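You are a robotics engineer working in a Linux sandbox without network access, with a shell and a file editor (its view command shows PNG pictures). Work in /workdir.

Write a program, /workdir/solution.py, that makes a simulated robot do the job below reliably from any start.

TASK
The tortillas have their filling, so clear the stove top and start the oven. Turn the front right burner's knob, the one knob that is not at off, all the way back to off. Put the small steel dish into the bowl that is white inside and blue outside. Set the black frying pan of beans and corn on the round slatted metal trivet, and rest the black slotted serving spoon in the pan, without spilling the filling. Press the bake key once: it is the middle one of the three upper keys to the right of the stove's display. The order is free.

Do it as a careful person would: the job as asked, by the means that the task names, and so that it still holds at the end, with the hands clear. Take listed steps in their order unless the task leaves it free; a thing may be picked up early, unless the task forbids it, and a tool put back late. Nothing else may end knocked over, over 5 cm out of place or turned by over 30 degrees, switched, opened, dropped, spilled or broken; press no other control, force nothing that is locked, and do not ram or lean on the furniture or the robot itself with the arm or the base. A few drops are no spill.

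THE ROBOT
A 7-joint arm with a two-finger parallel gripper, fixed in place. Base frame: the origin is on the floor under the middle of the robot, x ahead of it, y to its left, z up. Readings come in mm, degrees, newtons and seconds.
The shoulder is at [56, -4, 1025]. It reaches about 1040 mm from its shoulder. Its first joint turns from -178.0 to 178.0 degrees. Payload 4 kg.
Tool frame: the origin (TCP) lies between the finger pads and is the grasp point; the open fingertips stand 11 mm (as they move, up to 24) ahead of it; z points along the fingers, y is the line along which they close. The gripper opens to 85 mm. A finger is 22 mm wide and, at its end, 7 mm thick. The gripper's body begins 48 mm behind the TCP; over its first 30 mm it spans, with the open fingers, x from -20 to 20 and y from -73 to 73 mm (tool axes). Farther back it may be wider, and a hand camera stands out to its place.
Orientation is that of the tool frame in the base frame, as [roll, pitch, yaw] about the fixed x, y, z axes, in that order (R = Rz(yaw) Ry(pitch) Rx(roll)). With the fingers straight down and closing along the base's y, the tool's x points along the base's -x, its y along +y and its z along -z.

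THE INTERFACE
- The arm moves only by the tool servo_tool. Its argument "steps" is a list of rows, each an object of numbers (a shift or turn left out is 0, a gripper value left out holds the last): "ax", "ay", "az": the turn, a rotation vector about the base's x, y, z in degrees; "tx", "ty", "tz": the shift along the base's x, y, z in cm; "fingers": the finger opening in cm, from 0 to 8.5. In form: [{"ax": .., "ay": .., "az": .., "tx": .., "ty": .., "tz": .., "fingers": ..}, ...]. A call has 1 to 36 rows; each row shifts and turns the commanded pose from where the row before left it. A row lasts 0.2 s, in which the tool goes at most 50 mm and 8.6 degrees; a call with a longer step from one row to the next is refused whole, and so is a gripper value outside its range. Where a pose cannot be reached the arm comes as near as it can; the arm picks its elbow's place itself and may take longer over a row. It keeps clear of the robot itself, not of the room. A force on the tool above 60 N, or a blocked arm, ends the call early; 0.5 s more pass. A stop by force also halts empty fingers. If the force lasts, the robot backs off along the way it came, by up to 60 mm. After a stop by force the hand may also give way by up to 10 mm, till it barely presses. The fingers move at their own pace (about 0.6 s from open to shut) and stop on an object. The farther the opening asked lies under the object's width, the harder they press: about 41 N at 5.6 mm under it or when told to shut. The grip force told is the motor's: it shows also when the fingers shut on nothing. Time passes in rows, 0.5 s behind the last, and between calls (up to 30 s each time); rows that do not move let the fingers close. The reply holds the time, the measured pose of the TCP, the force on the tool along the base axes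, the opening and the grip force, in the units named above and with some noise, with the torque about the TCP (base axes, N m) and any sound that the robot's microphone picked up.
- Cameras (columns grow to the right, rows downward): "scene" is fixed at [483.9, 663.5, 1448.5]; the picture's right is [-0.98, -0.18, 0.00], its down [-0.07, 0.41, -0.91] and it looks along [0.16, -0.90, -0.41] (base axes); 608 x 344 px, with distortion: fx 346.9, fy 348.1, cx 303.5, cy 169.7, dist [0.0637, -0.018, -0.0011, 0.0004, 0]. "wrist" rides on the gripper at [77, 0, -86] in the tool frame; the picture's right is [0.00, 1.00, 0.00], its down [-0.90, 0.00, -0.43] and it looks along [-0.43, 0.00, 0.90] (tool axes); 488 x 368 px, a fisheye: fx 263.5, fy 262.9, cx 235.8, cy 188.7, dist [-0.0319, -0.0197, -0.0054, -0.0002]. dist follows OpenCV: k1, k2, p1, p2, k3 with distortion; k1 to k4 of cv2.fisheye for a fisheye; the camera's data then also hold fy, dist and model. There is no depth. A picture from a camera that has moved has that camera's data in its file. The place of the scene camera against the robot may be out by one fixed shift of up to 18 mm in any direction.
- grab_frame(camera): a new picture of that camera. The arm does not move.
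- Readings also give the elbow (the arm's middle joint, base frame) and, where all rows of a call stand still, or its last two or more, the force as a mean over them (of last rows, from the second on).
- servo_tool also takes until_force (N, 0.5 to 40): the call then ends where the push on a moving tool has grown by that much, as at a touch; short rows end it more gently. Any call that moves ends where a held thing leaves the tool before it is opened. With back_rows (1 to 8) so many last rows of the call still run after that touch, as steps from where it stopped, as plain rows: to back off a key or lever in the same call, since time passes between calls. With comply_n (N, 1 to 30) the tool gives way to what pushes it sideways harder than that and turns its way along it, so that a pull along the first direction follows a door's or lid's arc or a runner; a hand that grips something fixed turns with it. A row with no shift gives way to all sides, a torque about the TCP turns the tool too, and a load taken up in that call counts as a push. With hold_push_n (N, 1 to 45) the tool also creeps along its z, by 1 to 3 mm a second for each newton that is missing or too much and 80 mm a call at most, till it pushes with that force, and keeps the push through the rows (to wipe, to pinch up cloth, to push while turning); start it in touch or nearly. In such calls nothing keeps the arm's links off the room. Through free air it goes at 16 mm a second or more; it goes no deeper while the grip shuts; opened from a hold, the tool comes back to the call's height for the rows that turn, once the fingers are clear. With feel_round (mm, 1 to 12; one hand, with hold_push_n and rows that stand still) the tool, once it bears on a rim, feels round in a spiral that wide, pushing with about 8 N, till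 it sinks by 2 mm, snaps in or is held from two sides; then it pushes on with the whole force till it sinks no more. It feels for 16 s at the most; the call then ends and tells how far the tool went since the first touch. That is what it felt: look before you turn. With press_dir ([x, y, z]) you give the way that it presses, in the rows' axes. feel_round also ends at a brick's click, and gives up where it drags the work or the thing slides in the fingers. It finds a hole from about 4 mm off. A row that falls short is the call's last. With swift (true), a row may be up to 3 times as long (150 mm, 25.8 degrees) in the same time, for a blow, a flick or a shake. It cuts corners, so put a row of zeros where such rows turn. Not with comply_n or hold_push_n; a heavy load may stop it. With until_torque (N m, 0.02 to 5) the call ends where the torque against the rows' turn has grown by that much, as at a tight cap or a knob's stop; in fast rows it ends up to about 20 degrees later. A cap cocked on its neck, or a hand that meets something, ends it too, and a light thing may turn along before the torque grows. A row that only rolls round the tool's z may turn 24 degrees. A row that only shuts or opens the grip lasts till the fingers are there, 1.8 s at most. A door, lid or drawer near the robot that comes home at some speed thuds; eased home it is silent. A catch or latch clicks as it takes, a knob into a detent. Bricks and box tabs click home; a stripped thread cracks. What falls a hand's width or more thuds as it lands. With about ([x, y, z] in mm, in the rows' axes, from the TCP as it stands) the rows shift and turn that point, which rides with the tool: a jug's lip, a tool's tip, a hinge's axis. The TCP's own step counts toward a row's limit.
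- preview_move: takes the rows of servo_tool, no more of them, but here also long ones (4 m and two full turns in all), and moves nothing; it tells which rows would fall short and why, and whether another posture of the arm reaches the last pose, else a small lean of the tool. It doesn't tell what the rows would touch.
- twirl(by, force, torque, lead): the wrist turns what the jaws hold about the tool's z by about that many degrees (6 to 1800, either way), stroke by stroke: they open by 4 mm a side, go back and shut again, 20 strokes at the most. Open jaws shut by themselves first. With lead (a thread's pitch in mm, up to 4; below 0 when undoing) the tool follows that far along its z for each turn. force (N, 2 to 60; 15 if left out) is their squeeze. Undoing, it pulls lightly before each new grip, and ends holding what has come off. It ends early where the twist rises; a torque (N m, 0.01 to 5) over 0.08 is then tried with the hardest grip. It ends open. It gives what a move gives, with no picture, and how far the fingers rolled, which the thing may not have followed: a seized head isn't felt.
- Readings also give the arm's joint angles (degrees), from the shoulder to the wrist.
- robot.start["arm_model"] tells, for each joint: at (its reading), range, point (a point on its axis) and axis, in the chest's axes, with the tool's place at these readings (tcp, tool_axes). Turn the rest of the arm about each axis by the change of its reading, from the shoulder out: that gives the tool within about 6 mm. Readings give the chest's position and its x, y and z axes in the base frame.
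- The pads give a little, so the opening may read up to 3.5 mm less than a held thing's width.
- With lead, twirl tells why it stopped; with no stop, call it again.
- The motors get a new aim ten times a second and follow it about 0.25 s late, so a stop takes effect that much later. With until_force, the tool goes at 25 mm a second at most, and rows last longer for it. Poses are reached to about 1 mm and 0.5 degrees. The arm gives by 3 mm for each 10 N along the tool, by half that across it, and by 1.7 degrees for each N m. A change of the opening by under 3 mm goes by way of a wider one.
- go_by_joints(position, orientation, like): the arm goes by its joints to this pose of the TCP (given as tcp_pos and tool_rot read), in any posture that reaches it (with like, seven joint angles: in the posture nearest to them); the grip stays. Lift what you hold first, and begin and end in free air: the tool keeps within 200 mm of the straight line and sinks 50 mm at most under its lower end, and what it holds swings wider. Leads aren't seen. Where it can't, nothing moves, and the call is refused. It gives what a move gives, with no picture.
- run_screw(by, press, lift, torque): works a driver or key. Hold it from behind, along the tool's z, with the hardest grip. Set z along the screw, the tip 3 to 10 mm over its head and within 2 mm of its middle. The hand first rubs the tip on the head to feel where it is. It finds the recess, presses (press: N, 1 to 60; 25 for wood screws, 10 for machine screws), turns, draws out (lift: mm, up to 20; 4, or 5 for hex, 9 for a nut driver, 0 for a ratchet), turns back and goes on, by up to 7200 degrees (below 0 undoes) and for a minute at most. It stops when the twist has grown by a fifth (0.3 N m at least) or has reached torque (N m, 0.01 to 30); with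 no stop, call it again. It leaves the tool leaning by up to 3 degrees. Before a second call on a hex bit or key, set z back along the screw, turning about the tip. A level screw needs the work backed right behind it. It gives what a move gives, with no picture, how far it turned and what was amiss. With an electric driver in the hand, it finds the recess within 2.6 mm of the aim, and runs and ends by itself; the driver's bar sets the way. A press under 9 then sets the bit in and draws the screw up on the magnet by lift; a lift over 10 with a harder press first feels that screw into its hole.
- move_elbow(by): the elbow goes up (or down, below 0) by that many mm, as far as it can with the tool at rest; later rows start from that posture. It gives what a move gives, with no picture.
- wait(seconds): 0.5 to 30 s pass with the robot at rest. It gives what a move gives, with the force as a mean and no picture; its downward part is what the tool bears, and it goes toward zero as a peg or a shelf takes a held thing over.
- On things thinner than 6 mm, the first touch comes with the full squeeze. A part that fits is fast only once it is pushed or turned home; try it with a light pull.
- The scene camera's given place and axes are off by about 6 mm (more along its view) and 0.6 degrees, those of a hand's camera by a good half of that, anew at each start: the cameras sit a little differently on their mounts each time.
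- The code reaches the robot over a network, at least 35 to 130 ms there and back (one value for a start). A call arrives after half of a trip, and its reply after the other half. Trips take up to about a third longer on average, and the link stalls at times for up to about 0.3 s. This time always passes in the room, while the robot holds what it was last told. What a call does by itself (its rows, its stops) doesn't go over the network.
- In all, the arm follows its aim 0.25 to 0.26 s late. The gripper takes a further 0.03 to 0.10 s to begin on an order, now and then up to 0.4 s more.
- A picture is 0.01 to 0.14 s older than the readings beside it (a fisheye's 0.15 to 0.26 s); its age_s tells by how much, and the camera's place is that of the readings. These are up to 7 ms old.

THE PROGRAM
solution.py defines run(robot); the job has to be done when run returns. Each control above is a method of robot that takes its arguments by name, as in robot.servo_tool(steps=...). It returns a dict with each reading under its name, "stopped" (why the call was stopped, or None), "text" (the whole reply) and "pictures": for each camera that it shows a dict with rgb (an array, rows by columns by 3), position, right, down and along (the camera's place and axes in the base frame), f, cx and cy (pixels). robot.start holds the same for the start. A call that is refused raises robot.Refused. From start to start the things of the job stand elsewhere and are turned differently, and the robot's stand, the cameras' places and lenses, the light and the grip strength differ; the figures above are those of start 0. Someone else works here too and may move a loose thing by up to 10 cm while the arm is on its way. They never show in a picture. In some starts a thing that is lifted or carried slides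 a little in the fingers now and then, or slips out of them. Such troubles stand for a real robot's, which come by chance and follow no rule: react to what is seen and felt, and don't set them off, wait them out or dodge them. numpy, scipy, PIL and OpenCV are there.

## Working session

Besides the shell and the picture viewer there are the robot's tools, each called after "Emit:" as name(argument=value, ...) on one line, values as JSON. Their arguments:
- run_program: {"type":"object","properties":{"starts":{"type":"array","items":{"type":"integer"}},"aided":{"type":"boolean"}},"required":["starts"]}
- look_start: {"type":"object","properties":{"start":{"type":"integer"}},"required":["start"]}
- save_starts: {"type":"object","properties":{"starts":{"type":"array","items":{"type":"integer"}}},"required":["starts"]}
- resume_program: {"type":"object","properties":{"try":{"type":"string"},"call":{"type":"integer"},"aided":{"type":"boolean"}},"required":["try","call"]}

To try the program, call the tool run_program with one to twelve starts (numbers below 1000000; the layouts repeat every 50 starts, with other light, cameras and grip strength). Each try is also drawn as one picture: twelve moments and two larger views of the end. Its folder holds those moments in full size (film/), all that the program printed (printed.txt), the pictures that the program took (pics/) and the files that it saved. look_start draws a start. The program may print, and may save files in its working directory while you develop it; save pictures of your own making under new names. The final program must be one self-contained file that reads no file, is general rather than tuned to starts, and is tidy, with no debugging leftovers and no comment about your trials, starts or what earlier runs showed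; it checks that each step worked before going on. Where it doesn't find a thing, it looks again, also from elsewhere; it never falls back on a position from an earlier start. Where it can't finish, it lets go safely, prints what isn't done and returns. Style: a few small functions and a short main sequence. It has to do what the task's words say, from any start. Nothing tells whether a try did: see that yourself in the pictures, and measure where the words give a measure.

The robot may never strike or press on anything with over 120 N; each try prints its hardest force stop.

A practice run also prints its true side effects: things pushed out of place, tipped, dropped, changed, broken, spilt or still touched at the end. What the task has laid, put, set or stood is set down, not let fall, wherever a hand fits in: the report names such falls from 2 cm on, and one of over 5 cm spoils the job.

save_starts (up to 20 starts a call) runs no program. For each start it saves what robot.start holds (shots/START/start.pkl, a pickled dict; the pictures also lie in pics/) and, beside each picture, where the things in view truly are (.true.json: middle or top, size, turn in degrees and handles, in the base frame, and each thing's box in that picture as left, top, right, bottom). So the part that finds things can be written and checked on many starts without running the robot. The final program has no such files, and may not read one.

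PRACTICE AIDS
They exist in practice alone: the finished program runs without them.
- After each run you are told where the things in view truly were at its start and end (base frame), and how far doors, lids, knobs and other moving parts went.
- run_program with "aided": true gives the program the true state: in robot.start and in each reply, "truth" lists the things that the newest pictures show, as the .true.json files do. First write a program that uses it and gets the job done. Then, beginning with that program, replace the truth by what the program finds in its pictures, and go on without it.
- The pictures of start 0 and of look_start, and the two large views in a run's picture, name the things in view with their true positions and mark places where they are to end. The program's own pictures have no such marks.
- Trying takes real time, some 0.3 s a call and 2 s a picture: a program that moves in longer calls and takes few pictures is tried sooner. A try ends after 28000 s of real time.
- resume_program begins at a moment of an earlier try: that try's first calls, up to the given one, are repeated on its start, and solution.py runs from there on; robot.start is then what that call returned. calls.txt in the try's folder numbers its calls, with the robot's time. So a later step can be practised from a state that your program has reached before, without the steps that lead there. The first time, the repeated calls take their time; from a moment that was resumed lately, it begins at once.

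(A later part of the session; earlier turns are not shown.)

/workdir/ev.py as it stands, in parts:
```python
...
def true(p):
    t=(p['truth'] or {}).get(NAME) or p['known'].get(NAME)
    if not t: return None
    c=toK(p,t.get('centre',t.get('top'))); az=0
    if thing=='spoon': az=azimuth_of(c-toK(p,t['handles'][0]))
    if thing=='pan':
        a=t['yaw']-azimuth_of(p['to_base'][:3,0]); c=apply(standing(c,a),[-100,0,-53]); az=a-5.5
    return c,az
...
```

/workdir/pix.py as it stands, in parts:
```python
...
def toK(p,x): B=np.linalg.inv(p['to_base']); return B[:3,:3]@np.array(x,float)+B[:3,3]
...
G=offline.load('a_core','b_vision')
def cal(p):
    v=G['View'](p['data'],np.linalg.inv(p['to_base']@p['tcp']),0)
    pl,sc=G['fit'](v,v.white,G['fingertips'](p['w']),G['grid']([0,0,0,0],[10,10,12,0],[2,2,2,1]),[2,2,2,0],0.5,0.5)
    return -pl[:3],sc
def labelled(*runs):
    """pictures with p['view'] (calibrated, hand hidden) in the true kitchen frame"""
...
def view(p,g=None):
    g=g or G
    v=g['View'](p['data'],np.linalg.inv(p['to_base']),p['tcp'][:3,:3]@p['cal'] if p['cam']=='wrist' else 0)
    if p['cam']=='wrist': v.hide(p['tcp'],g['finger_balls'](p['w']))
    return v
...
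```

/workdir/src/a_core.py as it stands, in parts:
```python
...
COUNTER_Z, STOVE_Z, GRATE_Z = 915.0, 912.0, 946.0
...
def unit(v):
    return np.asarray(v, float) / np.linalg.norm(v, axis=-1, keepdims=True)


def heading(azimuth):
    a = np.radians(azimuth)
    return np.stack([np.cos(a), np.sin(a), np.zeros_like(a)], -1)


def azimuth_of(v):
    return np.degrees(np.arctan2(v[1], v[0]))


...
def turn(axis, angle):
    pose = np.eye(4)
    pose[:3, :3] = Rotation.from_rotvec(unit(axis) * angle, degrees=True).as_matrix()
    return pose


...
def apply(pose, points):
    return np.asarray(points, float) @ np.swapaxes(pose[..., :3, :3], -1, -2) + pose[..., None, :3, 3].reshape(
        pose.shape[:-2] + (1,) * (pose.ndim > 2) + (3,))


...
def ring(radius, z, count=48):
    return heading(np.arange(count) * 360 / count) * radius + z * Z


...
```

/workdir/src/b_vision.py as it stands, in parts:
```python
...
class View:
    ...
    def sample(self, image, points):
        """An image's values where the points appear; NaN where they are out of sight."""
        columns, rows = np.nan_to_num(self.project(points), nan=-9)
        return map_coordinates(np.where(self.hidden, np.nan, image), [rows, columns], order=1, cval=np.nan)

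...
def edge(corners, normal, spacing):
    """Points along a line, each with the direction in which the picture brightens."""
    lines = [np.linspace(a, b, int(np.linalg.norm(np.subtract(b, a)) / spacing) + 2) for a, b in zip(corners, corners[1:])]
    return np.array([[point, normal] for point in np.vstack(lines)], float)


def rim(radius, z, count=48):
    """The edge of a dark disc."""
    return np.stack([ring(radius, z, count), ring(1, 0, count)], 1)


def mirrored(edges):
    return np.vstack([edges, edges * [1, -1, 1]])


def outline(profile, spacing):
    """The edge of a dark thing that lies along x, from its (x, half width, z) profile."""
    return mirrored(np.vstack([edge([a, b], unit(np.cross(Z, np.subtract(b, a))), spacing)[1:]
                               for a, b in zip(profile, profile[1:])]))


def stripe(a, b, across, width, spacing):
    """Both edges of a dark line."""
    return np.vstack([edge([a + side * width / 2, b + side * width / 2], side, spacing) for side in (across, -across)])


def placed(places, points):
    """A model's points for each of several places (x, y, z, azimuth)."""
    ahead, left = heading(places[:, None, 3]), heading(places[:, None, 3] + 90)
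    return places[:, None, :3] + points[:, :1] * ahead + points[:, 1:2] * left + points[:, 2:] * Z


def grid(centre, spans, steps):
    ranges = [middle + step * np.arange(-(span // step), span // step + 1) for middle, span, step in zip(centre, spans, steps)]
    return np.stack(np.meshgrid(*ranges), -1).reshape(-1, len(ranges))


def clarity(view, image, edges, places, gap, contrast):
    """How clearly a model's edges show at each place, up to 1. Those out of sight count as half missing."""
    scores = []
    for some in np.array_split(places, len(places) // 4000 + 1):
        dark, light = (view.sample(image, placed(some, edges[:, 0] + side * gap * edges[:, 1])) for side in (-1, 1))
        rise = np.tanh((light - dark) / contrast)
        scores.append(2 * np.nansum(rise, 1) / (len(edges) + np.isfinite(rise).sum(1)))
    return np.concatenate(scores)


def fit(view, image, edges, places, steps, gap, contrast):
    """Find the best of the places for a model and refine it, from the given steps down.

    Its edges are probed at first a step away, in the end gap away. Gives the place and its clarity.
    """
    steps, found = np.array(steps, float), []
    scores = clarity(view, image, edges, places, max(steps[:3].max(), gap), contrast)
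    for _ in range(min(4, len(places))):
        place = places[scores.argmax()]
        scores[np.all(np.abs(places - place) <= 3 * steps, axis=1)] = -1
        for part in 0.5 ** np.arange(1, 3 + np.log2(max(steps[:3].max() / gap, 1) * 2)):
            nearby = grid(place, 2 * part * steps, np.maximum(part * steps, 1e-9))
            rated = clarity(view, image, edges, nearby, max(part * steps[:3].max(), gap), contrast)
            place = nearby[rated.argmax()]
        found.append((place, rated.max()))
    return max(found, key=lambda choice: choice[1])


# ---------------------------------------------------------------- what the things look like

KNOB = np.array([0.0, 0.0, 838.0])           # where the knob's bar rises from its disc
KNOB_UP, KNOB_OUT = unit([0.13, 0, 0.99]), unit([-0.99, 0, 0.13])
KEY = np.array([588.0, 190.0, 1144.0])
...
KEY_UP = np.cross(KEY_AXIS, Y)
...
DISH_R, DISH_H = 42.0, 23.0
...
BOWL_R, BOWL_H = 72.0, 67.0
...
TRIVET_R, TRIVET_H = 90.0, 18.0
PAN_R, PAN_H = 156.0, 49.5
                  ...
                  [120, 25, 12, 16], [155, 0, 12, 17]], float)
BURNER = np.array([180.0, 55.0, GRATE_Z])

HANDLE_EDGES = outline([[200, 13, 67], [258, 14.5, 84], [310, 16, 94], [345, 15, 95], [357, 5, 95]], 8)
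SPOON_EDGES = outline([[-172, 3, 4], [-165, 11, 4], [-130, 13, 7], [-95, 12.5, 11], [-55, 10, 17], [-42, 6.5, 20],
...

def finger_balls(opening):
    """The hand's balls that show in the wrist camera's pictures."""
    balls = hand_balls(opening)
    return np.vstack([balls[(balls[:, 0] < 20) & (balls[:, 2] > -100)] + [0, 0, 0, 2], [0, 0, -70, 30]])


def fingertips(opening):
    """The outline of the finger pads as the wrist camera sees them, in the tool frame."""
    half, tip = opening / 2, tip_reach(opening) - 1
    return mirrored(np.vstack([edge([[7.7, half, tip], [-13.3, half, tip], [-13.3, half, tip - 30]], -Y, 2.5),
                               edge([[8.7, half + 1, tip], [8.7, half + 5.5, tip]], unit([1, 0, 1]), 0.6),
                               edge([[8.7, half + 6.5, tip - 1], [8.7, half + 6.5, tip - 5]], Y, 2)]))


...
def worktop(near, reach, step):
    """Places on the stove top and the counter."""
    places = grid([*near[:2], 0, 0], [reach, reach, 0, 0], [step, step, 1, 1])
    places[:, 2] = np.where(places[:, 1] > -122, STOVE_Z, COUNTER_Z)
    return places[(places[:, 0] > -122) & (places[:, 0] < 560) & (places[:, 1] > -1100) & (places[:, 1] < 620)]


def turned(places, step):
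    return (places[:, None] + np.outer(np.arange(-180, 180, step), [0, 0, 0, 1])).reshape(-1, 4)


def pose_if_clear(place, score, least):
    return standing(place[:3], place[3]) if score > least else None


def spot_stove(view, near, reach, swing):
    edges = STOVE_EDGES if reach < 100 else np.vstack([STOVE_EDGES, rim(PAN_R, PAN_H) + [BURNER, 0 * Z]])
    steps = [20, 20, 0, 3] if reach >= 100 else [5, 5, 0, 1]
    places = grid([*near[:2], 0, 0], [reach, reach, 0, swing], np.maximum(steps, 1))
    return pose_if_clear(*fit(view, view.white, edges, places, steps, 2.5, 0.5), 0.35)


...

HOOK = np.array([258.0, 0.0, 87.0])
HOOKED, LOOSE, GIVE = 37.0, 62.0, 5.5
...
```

```bash
kill -- -$(cat /tmp/bash_jobs.1000/9186d3ab8d26/pid); cd /workdir && cat > t.py <<'E'
from pix import *
globals().update(G)
A=[p for p in labelled('022','016','012','009') if p['cam']=='wrist' and p['truth'] and 'small steel dish' in p['truth'] and ('dish' in p['where'])]
S=[];keys=set()
for p in A:
    c=toK(p,p['truth']['small steel dish']['centre']); v=view(p); d=np.linalg.norm(c-v.position); k=(p['s'],round(d,-1))
    if c[1]>0 and c[2]<930 and d<400 and k not in keys: keys.add(k); S.append((v,np.array([c[0],c[1],912,0]),d,p['id']))
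print(len(S),[round(s[2]) for s in S])
def run(name,f):
    E=[]
    for v,c,d,i in S:
        pl=grid(c,[12,12,0,0],[.5,.5,1,1]); sc=f(v,pl,d); E.append([*(pl[sc.argmax()]-c)[:2],d,sc.max()*10])
    E=np.array(E)
    for m,nm in((E[:,2]<200,'near'),((E[:,2]>200)&(E[:,2]<300),'mid'),(E[:,2]>300,'far')): print(name,nm,E[m,:2].mean(0),E[m,:2].std(0),np.abs(E[m,:2]).max(0),'%.1f'%E[m,3].min(),end=' | ')
    print()
def rise(v,pl,r,gap,z=23):
    e=rim(r,z,72); a,b=(v.sample(v.white,placed(pl,e[:,0]+s*gap*e[:,1])) for s in(-1,1)); return b-a
for r in (41,42,43):
  for gap in (1,1.5):
    run(f'signed r{r} g{gap}',lambda v,pl,d:np.nanmean(np.tanh(rise(v,pl,r,gap)/.15),1))
    run(f'abs    r{r} g{gap}',lambda v,pl,d:np.nanmean(np.abs(np.tanh(rise(v,pl,r,gap)/.15)),1))
E
python3 t.py
```

```text
38 [341, 205, 195, 322, 239, 193, 345, 238, 189, 312, 233, 184, 318, 238, 191, 334, 235, 158, 322, 236, 188, 293, 234, 187, 292, 244, 195, 321, 236, 189, 337, 238, 190, 314, 230, 182, 248, 153]
signed r41 g1 near [-3.2  1.7] [4.2 3.4] [10.   8.5] 3.2 | signed r41 g1 mid [-0.6  0.2] [1.9 3.3] [5.  7.5] 4.9 | signed r41 g1 far [-1.2 -1.3] [1.3 1.3] [4.  4.5] 5.3 | 
abs    r41 g1 near [-1.2  0. ] [2.9 1.8] [7.5 5. ] 6.3 | abs    r41 g1 mid [-1.1  0.3] [1.3 1.1] [3.5 2.5] 6.3 | abs    r41 g1 far [-0.8  1.1] [1.6 1.3] [4.5 2. ] 6.4 | 
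signed r41 g1.5 near [-3.8  1.6] [4.3 4.3] [10. 12.] 3.4 | signed r41 g1.5 mid [-0.2  1.9] [2.4 3.9] [5.5 7.5] 5.4 | signed r41 g1.5 far [-0.9 -0.2] [1.8 2.8] [4. 7.] 5.9 | 
abs    r41 g1.5 near [-1.1 -0.2] [3.  1.7] [8. 5.] 7.1 | abs    r41 g1.5 mid [-1.2  0.5] [1.3 1.1] [3.5 2.5] 7.4 | abs    r41 g1.5 far [-0.8  1.4] [1.6 1.3] [4.5 2.5] 7.5 | 
signed r42 g1 near [-2.7  1.9] [3.8 2.7] [8.  8.5] 3.3 | signed r42 g1 mid [0.3 3.1] [2.2 2. ] [4.5 6. ] 3.9 | signed r42 g1 far [-0.1  4.1] [2.  3.1] [4.  8.5] 4.8 | 
abs    r42 g1 near [-2.  -0.3] [3.4 1.8] [8. 6.] 6.4 | abs    r42 g1 mid [-1.1  0.3] [1.1 1. ] [3.  2.5] 6.7 | abs    r42 g1 far [-0.8  1. ] [1.7 1.4] [4.5 2.5] 7.4 | 
signed r42 g1.5 near [-2.8  2. ] [3.8 2.9] [8.5 8.5] 3.7 | signed r42 g1.5 mid [0.6 3.9] [2.  1.3] [4.5 6. ] 5.0 | signed r42 g1.5 far [0.4 4.5] [2.2 2.4] [4.  6.5] 5.2 | 
abs    r42 g1.5 near [-1.7  0.1] [3.4 2.3] [8.  6.5] 7.3 | abs    r42 g1.5 mid [-1.1  0.3] [1.1 1. ] [3. 2.] 7.7 | abs    r42 g1.5 far [-0.8  0.8] [1.8 1.5] [4.5 3. ] 8.2 | 
signed r43 g1 near [-2.2  1.7] [3.4 2. ] [7.5 4. ] 4.0 | signed r43 g1 mid [-0.2  2.6] [1.6 1. ] [3.5 5. ] 5.3 | signed r43 g1 far [-0.1  3.6] [1.8 1.3] [4.  4.5] 5.3 | 
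abs    r43 g1 near [-3.   0.7] [3.6 2.2] [7.5 6.5] 6.3 | abs    r43 g1 mid [-0.9  1.1] [1.1 1.5] [3. 5.] 6.4 | abs    r43 g1 far [-0.7  1.1] [1.6 0.9] [4. 2.] 7.0 | 
signed r43 g1.5 near [-2.8  1.6] [3.6 2.3] [8. 6.] 4.6 | signed r43 g1.5 mid [-0.  3.] [1.8 0.9] [4. 5.] 6.1 | signed r43 g1.5 far [0.  4.1] [1.8 1.3] [4. 5.] 5.9 | 
abs    r43 g1.5 near [-3.2  0.7] [3.6 2.4] [7.5 6.5] 6.9 | abs    r43 g1.5 mid [-1.  1.] [1.3 1.7] [3. 5.] 7.3 | abs    r43 g1.5 far [-0.7  0.8] [1.5 0.8] [4. 2.] 8.0 | 
```

```bash
cd /workdir && python3 - <<'E'
p='/workdir/src/b_vision.py'; s=open(p).read()
a=s.index('def clarity'); b=s.index('# ---------------------------------------------------------------- what the things')
s=s[:a]+'''class Pattern:
    """The edges by which a thing is known: they show as a rise of about contrast within gap to each side."""

    def __init__(self, edges, gap, contrast, channel="white", either_way=False):
        self.edges, self.gap, self.contrast = np.vstack(edges), gap, contrast
        self.channel, self.either_way = channel, either_way

    def clarity(self, view, places, gap=0.0):
        """How clearly the edges show at each place, up to 1. Those out of sight count as half missing."""
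        image, scores = getattr(view, self.channel), []
        points, across = self.edges[:, 0], max(gap, self.gap) * self.edges[:, 1]
        for some in np.array_split(places, len(places) // 4000 + 1):
            rise = view.sample(image, placed(some, points + across)) - view.sample(image, placed(some, points - across))
            rise = np.tanh((np.abs(rise) if self.either_way else rise) / self.contrast)
            scores.append(2 * np.nansum(rise, 1) / (len(points) + np.isfinite(rise).sum(1)))
        return np.concatenate(scores)

    def fit(self, view, places, steps):
        """Refine the best few of the places, from the given steps down. Gives the best place and its clarity."""
        steps, found = np.array(steps, float), [(np.zeros(4), -1.0)]
        coarse = max(*steps[:3], self.gap)
        scores = self.clarity(view, places, coarse)
        for _ in range(min(4, len(places))):
            place = places[scores.argmax()]
            scores[np.all(np.abs(places - place) <= 3 * steps, axis=1)] = -1
            for part in 0.5 ** np.arange(1, 4 + np.log2(coarse / self.gap)):
                nearby = grid(place, 2 * part * steps, np.maximum(part * steps, 1e-9))
                rated = self.clarity(view, nearby, part * coarse)
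                place = nearby[rated.argmax()]
            found.append((place, rated.max()))
        return max(found, key=lambda choice: choice[1])


'''+s[b:]
a=s.index('HANDLE_EDGES ='); b=s.index('def finger_balls')
s=s[:a]+'''STOVE = Pattern([edge([[-122, -135, 910], [-122, -800, 910]], X, 25),           # the counter's front
                 edge([[-115, -124, 908], [500, -124, 908]], -Y, 30),           # its end at the stove
                 edge([[60, 304, 959], [470, 304, 959]], -Y, 30),               # the baking sheet
                 edge([[13, 350, 968], [13, 570, 968]], -X, 25),
                 edge([[330, -58, 924], [490, -58, 924]], -Y, 30),              # the right grate
                 edge([[330, 173, 935], [490, 173, 935]], Y, 30)], 2.5, 0.5)
STOVE_WITH_PAN = Pattern([STOVE.edges[::2], rim(PAN_R, PAN_H, 24) + [BURNER, 0 * Z]], 5, 0.5)
DISPLAY = Pattern([edge([middle - half, middle + half], normal, 3) for middle, half, normal in (    # from the bake key
    (67.5 * Y + 15 * KEY_UP, 26 * Y, KEY_UP), (67.5 * Y - 11 * KEY_UP, 26 * Y, -KEY_UP),
    (39 * Y + 2 * KEY_UP, 11 * KEY_UP, -Y), (96 * Y + 2 * KEY_UP, 11 * KEY_UP, Y))], 1, 0.8)
POINTER = stripe(23 * KNOB_OUT + 11.5 * KNOB_UP, 5.5 * KNOB_UP, 1.2 * Y, 12)
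KNOB_PANEL = Pattern([POINTER + [77.2 * Y, 0 * Y],                              # the next knob and two seams
                      stripe(-13 * KNOB_OUT + 41 * KNOB_UP, 16 * Y, 1.4 * KNOB_UP, 9),
                      stripe(-13 * KNOB_OUT - 30.5 * KNOB_UP - 48 * Y, 12 * Y, 2.5 * KNOB_UP, 7)], 1.2, 0.2)
DISH_DISC = Pattern([rim(DISH_R, DISH_H, 48)], 3, 0.15)
DISH_RIM = Pattern([rim(DISH_R, DISH_H, 72)], 1.5, 0.15, either_way=True)
BOWL_OUTSIDE = Pattern([np.roll(rim(BOWL_R - 1, BOWL_H, 72), 16, 0)[:33]], 1.5, 0.15, "blue")
TRIVET_RIM = Pattern([rim(TRIVET_R, TRIVET_H - 6, 48)], 2, 0.5)
PAN_RIM = Pattern([rim(PAN_R, PAN_H, 48)], 4, 0.8)
PAN_GRIP = Pattern([outline([[200, 13, 67], [258, 14.5, 84], [310, 16, 94], [345, 15, 95], [357, 5, 95]], 8)], 4, 0.8)
WHOLE_PAN = Pattern([rim(PAN_R, PAN_H, 72), PAN_GRIP.edges], 2, 0.8)
SPOON_HEAD = Pattern([rim(42, 16, 24)], 8, 0.5)
WHOLE_SPOON = Pattern([outline([                                                # from the middle of its head
    [-292, 3, 4], [-285, 11, 4], [-250, 13, 7], [-215, 12.5, 11], [-175, 10, 17], [-162, 6.5, 20], [-75, 6, 24],
    [-54, 9, 18], [-35, 26, 16], [-15, 36.5, 16], [8, 40, 16], [30, 35, 16], [45, 22, 17], [53, 2, 17]], 15)], 2, 0.5)


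'''+s[b:]
s=s.replace('''def stripe(a, b, across, width, spacing):
    """Both edges of a dark line."""
    return np.vstack([edge([a + side * width / 2, b + side * width / 2], side, spacing) for side in (across, -across)])
''','''def stripe(middle, along, across, count):
    """Both edges of a dark line, from half its length and half its width."""
    return np.array([[point + side, unit(side)] for point in np.linspace(middle - along, middle + along, count)
                     for side in (across, -across)])
''').replace('def rim(radius, z, count=48)','def rim(radius, z, count)')
s=s.replace('''    return mirrored(np.vstack([edge([[7.7, half, tip], [-13.3, half, tip], [-13.3, half, tip - 30]], -Y, 2.5),
                               edge([[8.7, half + 1, tip], [8.7, half + 5.5, tip]], unit([1, 0, 1]), 0.6),
                               edge([[8.7, half + 6.5, tip - 1], [8.7, half + 6.5, tip - 5]], Y, 2)]))
''','''    return Pattern([mirrored(edge([[7.7, half, tip], [-13.3, half, tip], [-13.3, half, tip - 30]], -Y, 2.5)),
                    mirrored(edge([[8.7, half + 1, tip], [8.7, half + 5.5, tip]], unit([1, 0, 1]), 0.6)),
                    mirrored(edge([[8.7, half + 6.5, tip - 1], [8.7, half + 6.5, tip - 5]], Y, 2))], 0.5, 0.5)
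''')
a=s.index('def spot_stove'); b=s.index('HOOK = ')
s=s[:a]+'''def light_inside(view, places, radius, z):
    """Those places where nothing within the ring is much darker than what is round it."""
    inside = view.sample(view.white, placed(places, np.vstack([ring(part * radius, z, 8) for part in (0.3, 0.6, 0.8)])))
    outside = view.sample(view.white, placed(places, ring(1.4 * radius, z, 12)))
    dark = inside < np.sort(np.nan_to_num(outside), 1)[:, -4:-3] - 1
    return places[(dark.sum(1) < 2) & (np.isfinite(inside).sum(1) > 10)]


def spot_stove(view):
    """From anywhere before it; only roughly."""
    steps = [20, 20, 0, 3]
    return pose_if_clear(*STOVE_WITH_PAN.fit(view, grid([400, 0, 0, 0], [300, 450, 0, 90], steps), steps), 0.4)


def measure_stove(view):
    steps = [5, 5, 0, 1]
    return pose_if_clear(*STOVE.fit(view, grid([0, 0, 0, 0], [40, 40, 0, 6], steps), steps), 0.45)


def spot_dish(view, near, reach):
    place, score = DISH_DISC.fit(view, light_inside(view, worktop(near, reach, 5), DISH_R, DISH_H), [5, 5, 0, 0])
    steps = [1, 1, 0, 0]
    return pose_if_clear(DISH_RIM.fit(view, grid(place, [9, 9, 0, 0], steps), steps)[0], score, 0.5)


def spot_bowl(view, near, reach):
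    """Goes by the blue outside under the near half of its rim."""
    places = light_inside(view, worktop(near, reach, 4), BOWL_R, BOWL_H)
    places[:, 3] = azimuth_of((view.position - places[:, :3]).T)
    return pose_if_clear(*BOWL_OUTSIDE.fit(view, places, [4, 4, 0, 0]), 0.4)


def spot_trivet(view, near, reach):
    return pose_if_clear(*TRIVET_RIM.fit(view, worktop(near, reach, 6), [6, 6, 0, 0]), 0.5)


def spot_spoon(view, near, reach):
    places = worktop(near, reach + 120, 6)
    heads = places[np.argsort(-SPOON_HEAD.clarity(view, places))[:150]]
    place, score = WHOLE_SPOON.fit(view, turned(heads, 2), [6, 6, 0, 2])
    place[:3] -= 120 * heading(place[3])
    return pose_if_clear(place, score, 0.5)


def spot_pan(view, near, reach):
    places = worktop(near, reach, 10)
    places[:, 2] = np.where(places[:, 1] > -70, GRATE_Z, COUNTER_Z + TRIVET_H)
    place, _ = PAN_RIM.fit(view, places, [10, 10, 0, 0])
    place, grip = PAN_GRIP.fit(view, turned(place[None], 1), [0, 0, 0, 1])
    place, score = WHOLE_PAN.fit(view, place[None], [3, 3, 6, 1])
    return pose_if_clear(place, min(score, grip), 0.35)


def spot_key(view):
    steps = [3, 3, 0, 0]
    return pose_if_clear(*DISPLAY.fit(view, grid([*KEY, 0], [25, 25, 0, 0], steps), steps), 0.6)


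def spot_knob(view):
    """The knob's place and how far it is turned from off, or None."""
    steps, angles = [1, 1, 0, 0], np.arange(-10, 190, 0.5)
    place, score = KNOB_PANEL.fit(view, grid([*KNOB, 0], [12, 12, 0, 0], steps), steps)
    scores = [Pattern([apply(turn(KNOB_OUT, angle), POINTER)], 1.2, 0.3).clarity(view, place[None])[0] for angle in angles]
    return (place[:3], angles[np.argmax(scores)]) if min(score, max(scores)) > 0.25 else None


'''+s[b:]
s=s.replace('''    ranges = [middle + step * np.arange(-(span // step), span // step + 1) for middle, span, step in zip(centre, spans, steps)]
''','''    counts = np.round(np.divide(spans, np.maximum(steps, 1e-9)))
    ranges = [middle + step * np.arange(-count, count + 1) for middle, step, count in zip(centre, steps, counts)]
''').replace('grid(place, 2 * part * steps, np.maximum(part * steps, 1e-9))','grid(place, 2 * part * steps, part * steps)').replace('[step, step, 1, 1]','[step, step, 0, 0]').replace('[180.0, 55.0, GRATE_Z]','[180.0, 53.0, GRATE_Z]').replace('HOOK = np.array([258.0','HOOK = np.array([257.0')
open(p,'w').write(s)
p='/workdir/pix.py'; s=open(p).read()
s=s.replace("G['fit'](v,v.white,G['fingertips'](p['w']),G['grid']([0,0,0,0],[10,10,12,0],[2,2,2,1]),[2,2,2,0],0.5,0.5)","G['fingertips'](p['w']).fit(v,G['grid']([0,0,0,0],[10,10,12,0],[2,2,2,0]),[2,2,2,0])")
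open(p,'w').write(s)
E
sed -i 's/\[-100,0,-53\]/[-98,0,-53]/' ev.py
export OMP_NUM_THREADS=1 OPENBLAS_NUM_THREADS=1
(timeout 250 python3 ev.py dish dish_into 022 016 012 > /tmp/e1; timeout 250 python3 ev.py bowl 'dish_into|spoon_into' 022 016 >> /tmp/e1) & (timeout 400 python3 ev.py spoon 'spoon_into|dish_into' 022 016 > /tmp/e2); wait; cat /tmp/e1 /tmp/e2
```

```text
dish 77 1.0s each limit 0.5 right 26 scores [53.7 63.7 78.3 89.1 95. ]
close err mean [ -1.4   0.5 -12.    0. ] sd [1.7 1.2 0.  0. ] max [ 6.5  2.8 12.   0. ]
worst false:
  022s25.7 0.71 e[  19. -184.  -12.    0.] d184 off10 sl39 true[385. 252. 924.] got[404.  68.]
  016s3.8 0.70 e[276. 136. -12.   0.] d187 off12 sl40 true[276. 264. 924.] got[552. 400.]
  022s15.6 0.69 e[ 34. 159. -12.   0.] d322 off7 sl4 true[386. 266. 924.] got[420. 425.]
  022s30.7 0.69 e[ -95. -141.  -12.    0.] d191 off13 sl41 true[378. 255. 924.] got[283. 114.]
  022s23.4 0.68 e[ -18. -940.   -9.    0.] d1071 off70 sl74 true[494. 252. 924.] got[ 476. -688.]
missed in view:
  022s25.8 0.58 e[ 398.  -12. -175.    0.] d150 off17 sl15 true[ -10. -712. 1090.] got[ 388. -724.]
  022s6.15 0.47 e[ -11.  -25. -174.    0.] d153 off16 sl15 true[ -38. -486. 1089.] got[ -49. -511.]
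  022s23.9 0.67 e[ 230.  300. -234.    0.] d155 off18 sl16 true[ 139. -690. 1149.] got[ 369. -390.]
  012s2.13 0.57 e[ 421.  342. -232.    0.] d156 off17 sl15 true[ -65. -736. 1147.] got[ 356. -394.]
  016s3.9 0.61 e[ 441. -104. -208.    0.] d156 off17 sl12 true[  70. -613. 1123.] got[ 511. -717.]
  022s15.10 0.56 e[  37.  -26. -127.    0.] d158 off17 sl13 true[  45. -529. 1042.] got[  82. -555.]
  022s15.9 0.43 e[ 372.  162. -212.    0.] d158 off17 sl13 true[  36. -499. 1127.] got[ 408. -337.]
  022s30.9 0.41 e[  14.   13. -111.    0.] d158 off19 sl25 true[  37. -783. 1026.] got[  51. -770.]
bowl 107 0.9s each limit 0.4 right 38 scores [39.7 47.6 55.2 65.6 83.3]
close err mean [ 0.5  1.1 -8.   0. ] sd [1.6 1.1 0.  0. ] max [5.3 2.8 8.  0. ]
worst false:
  022s15.14 0.69 e[ 91. 671. -11.  -0.] d806 off56 sl53 true[  45. -635.  923.] got[136.  36.]
  022s23.14 0.66 e[284. 528.  -8.   0.] d865 off57 sl56 true[ 228. -742.  923.] got[ 513. -214.]
  016s7.21 0.65 e[493. 646.  -8.   0.] d1024 off62 sl61 true[  15. -844.  923.] got[ 508. -198.]
  022s30.19 0.65 e[490. 638.  -8.   0.] d993 off62 sl61 true[  29. -846.  923.] got[ 519. -208.]
  016s7.19 0.64 e[493. 646.  -8.   0.] d1025 off62 sl61 true[  15. -844.  923.] got[ 508. -198.]
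missed in view:
  022s23.4 0.33 e[-336. -214.   -8.    0.] d291 off8 sl0 true[ 228. -742.  923.] got[-107. -956.]
  022s25.8 0.29 e[368. 107.  -8.  -0.] d317 off9 sl11 true[   1. -803.  923.] got[ 369. -696.]
  022s6.15 0.31 e[350. -82.  -8.   0.] d320 off9 sl11 true[  25. -555.  923.] got[ 375. -637.]
  022s15.3 0.42 e[ 2. -0. -8.  0.] d425 off11 sl22 true[  45. -635.  923.] got[  47. -635.]
spoon 107 2.4s each limit 0.5 right 55 scores [40.6 57.2 69.7 75.7 91. ]
close err mean [  0.3   2.2 -15.    0.1] sd [1.1 3.2 0.  0.6] max [ 2.6  7.8 15.   1.9]
worst false:
  016s7.13 0.69 e[ -6.  23. -15.  -1.] d656 off42 sl43 true[ 260. -410.  930.] got[ 254. -387.]
  016s7.14 0.66 e[ -5.  32. -15.  -1.] d616 off52 sl50 true[ 260. -410.  930.] got[ 255. -378.]
  016s3.15 0.62 e[ -2.  26. -15.  -0.] d610 off52 sl50 true[ 259. -410.  930.] got[ 257. -384.]
  016s3.14 0.62 e[ -1.  17. -15.  -0.] d648 off43 sl44 true[ 259. -410.  930.] got[ 258. -393.]
  022s23.7 0.55 e[262. 935. -18.  -2.] d674 off80 sl71 true[ 260. -409.  930.] got[521. 525.]
missed in view:
  022s23.20 0.47 e[ 289.  -59. -366.  153.] d130 off5 sl3 true[ 109.   11. 1278.] got[397. -48.]
  016s3.20 0.42 e[ 439.  450. -359.  -97.] d132 off8 sl6 true[  87.   56. 1271.] got[526. 506.]
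  022s25.19 0.43 e[ 440.  469. -358. -105.] d133 off8 sl6 true[  91.   31. 1270.] got[531. 500.]
  022s30.19 0.46 e[ 298.  -65. -364.  156.] d134 off7 sl5 true[ 102.   17. 1276.] got[400. -48.]
  022s15.20 0.52 e[ 391.  424. -380.  103.] d135 off17 sl25 true[ 123.   73. 1292.] got[514. 497.]
  022s6.26 0.48 e[ 444.  422. -357.  -80.] d137 off8 sl6 true[  88.   78. 1269.] got[532. 500.]
  016s7.19 0.48 e[ 444.  453. -357.  -97.] d145 off8 sl6 true[  88.   52. 1269.] got[532. 506.]
  022s15.19 0.29 e[271. -98. -15.  77.] d186 off19 sl6 true[ 261. -530.  930.] got[ 532. -628.]
```

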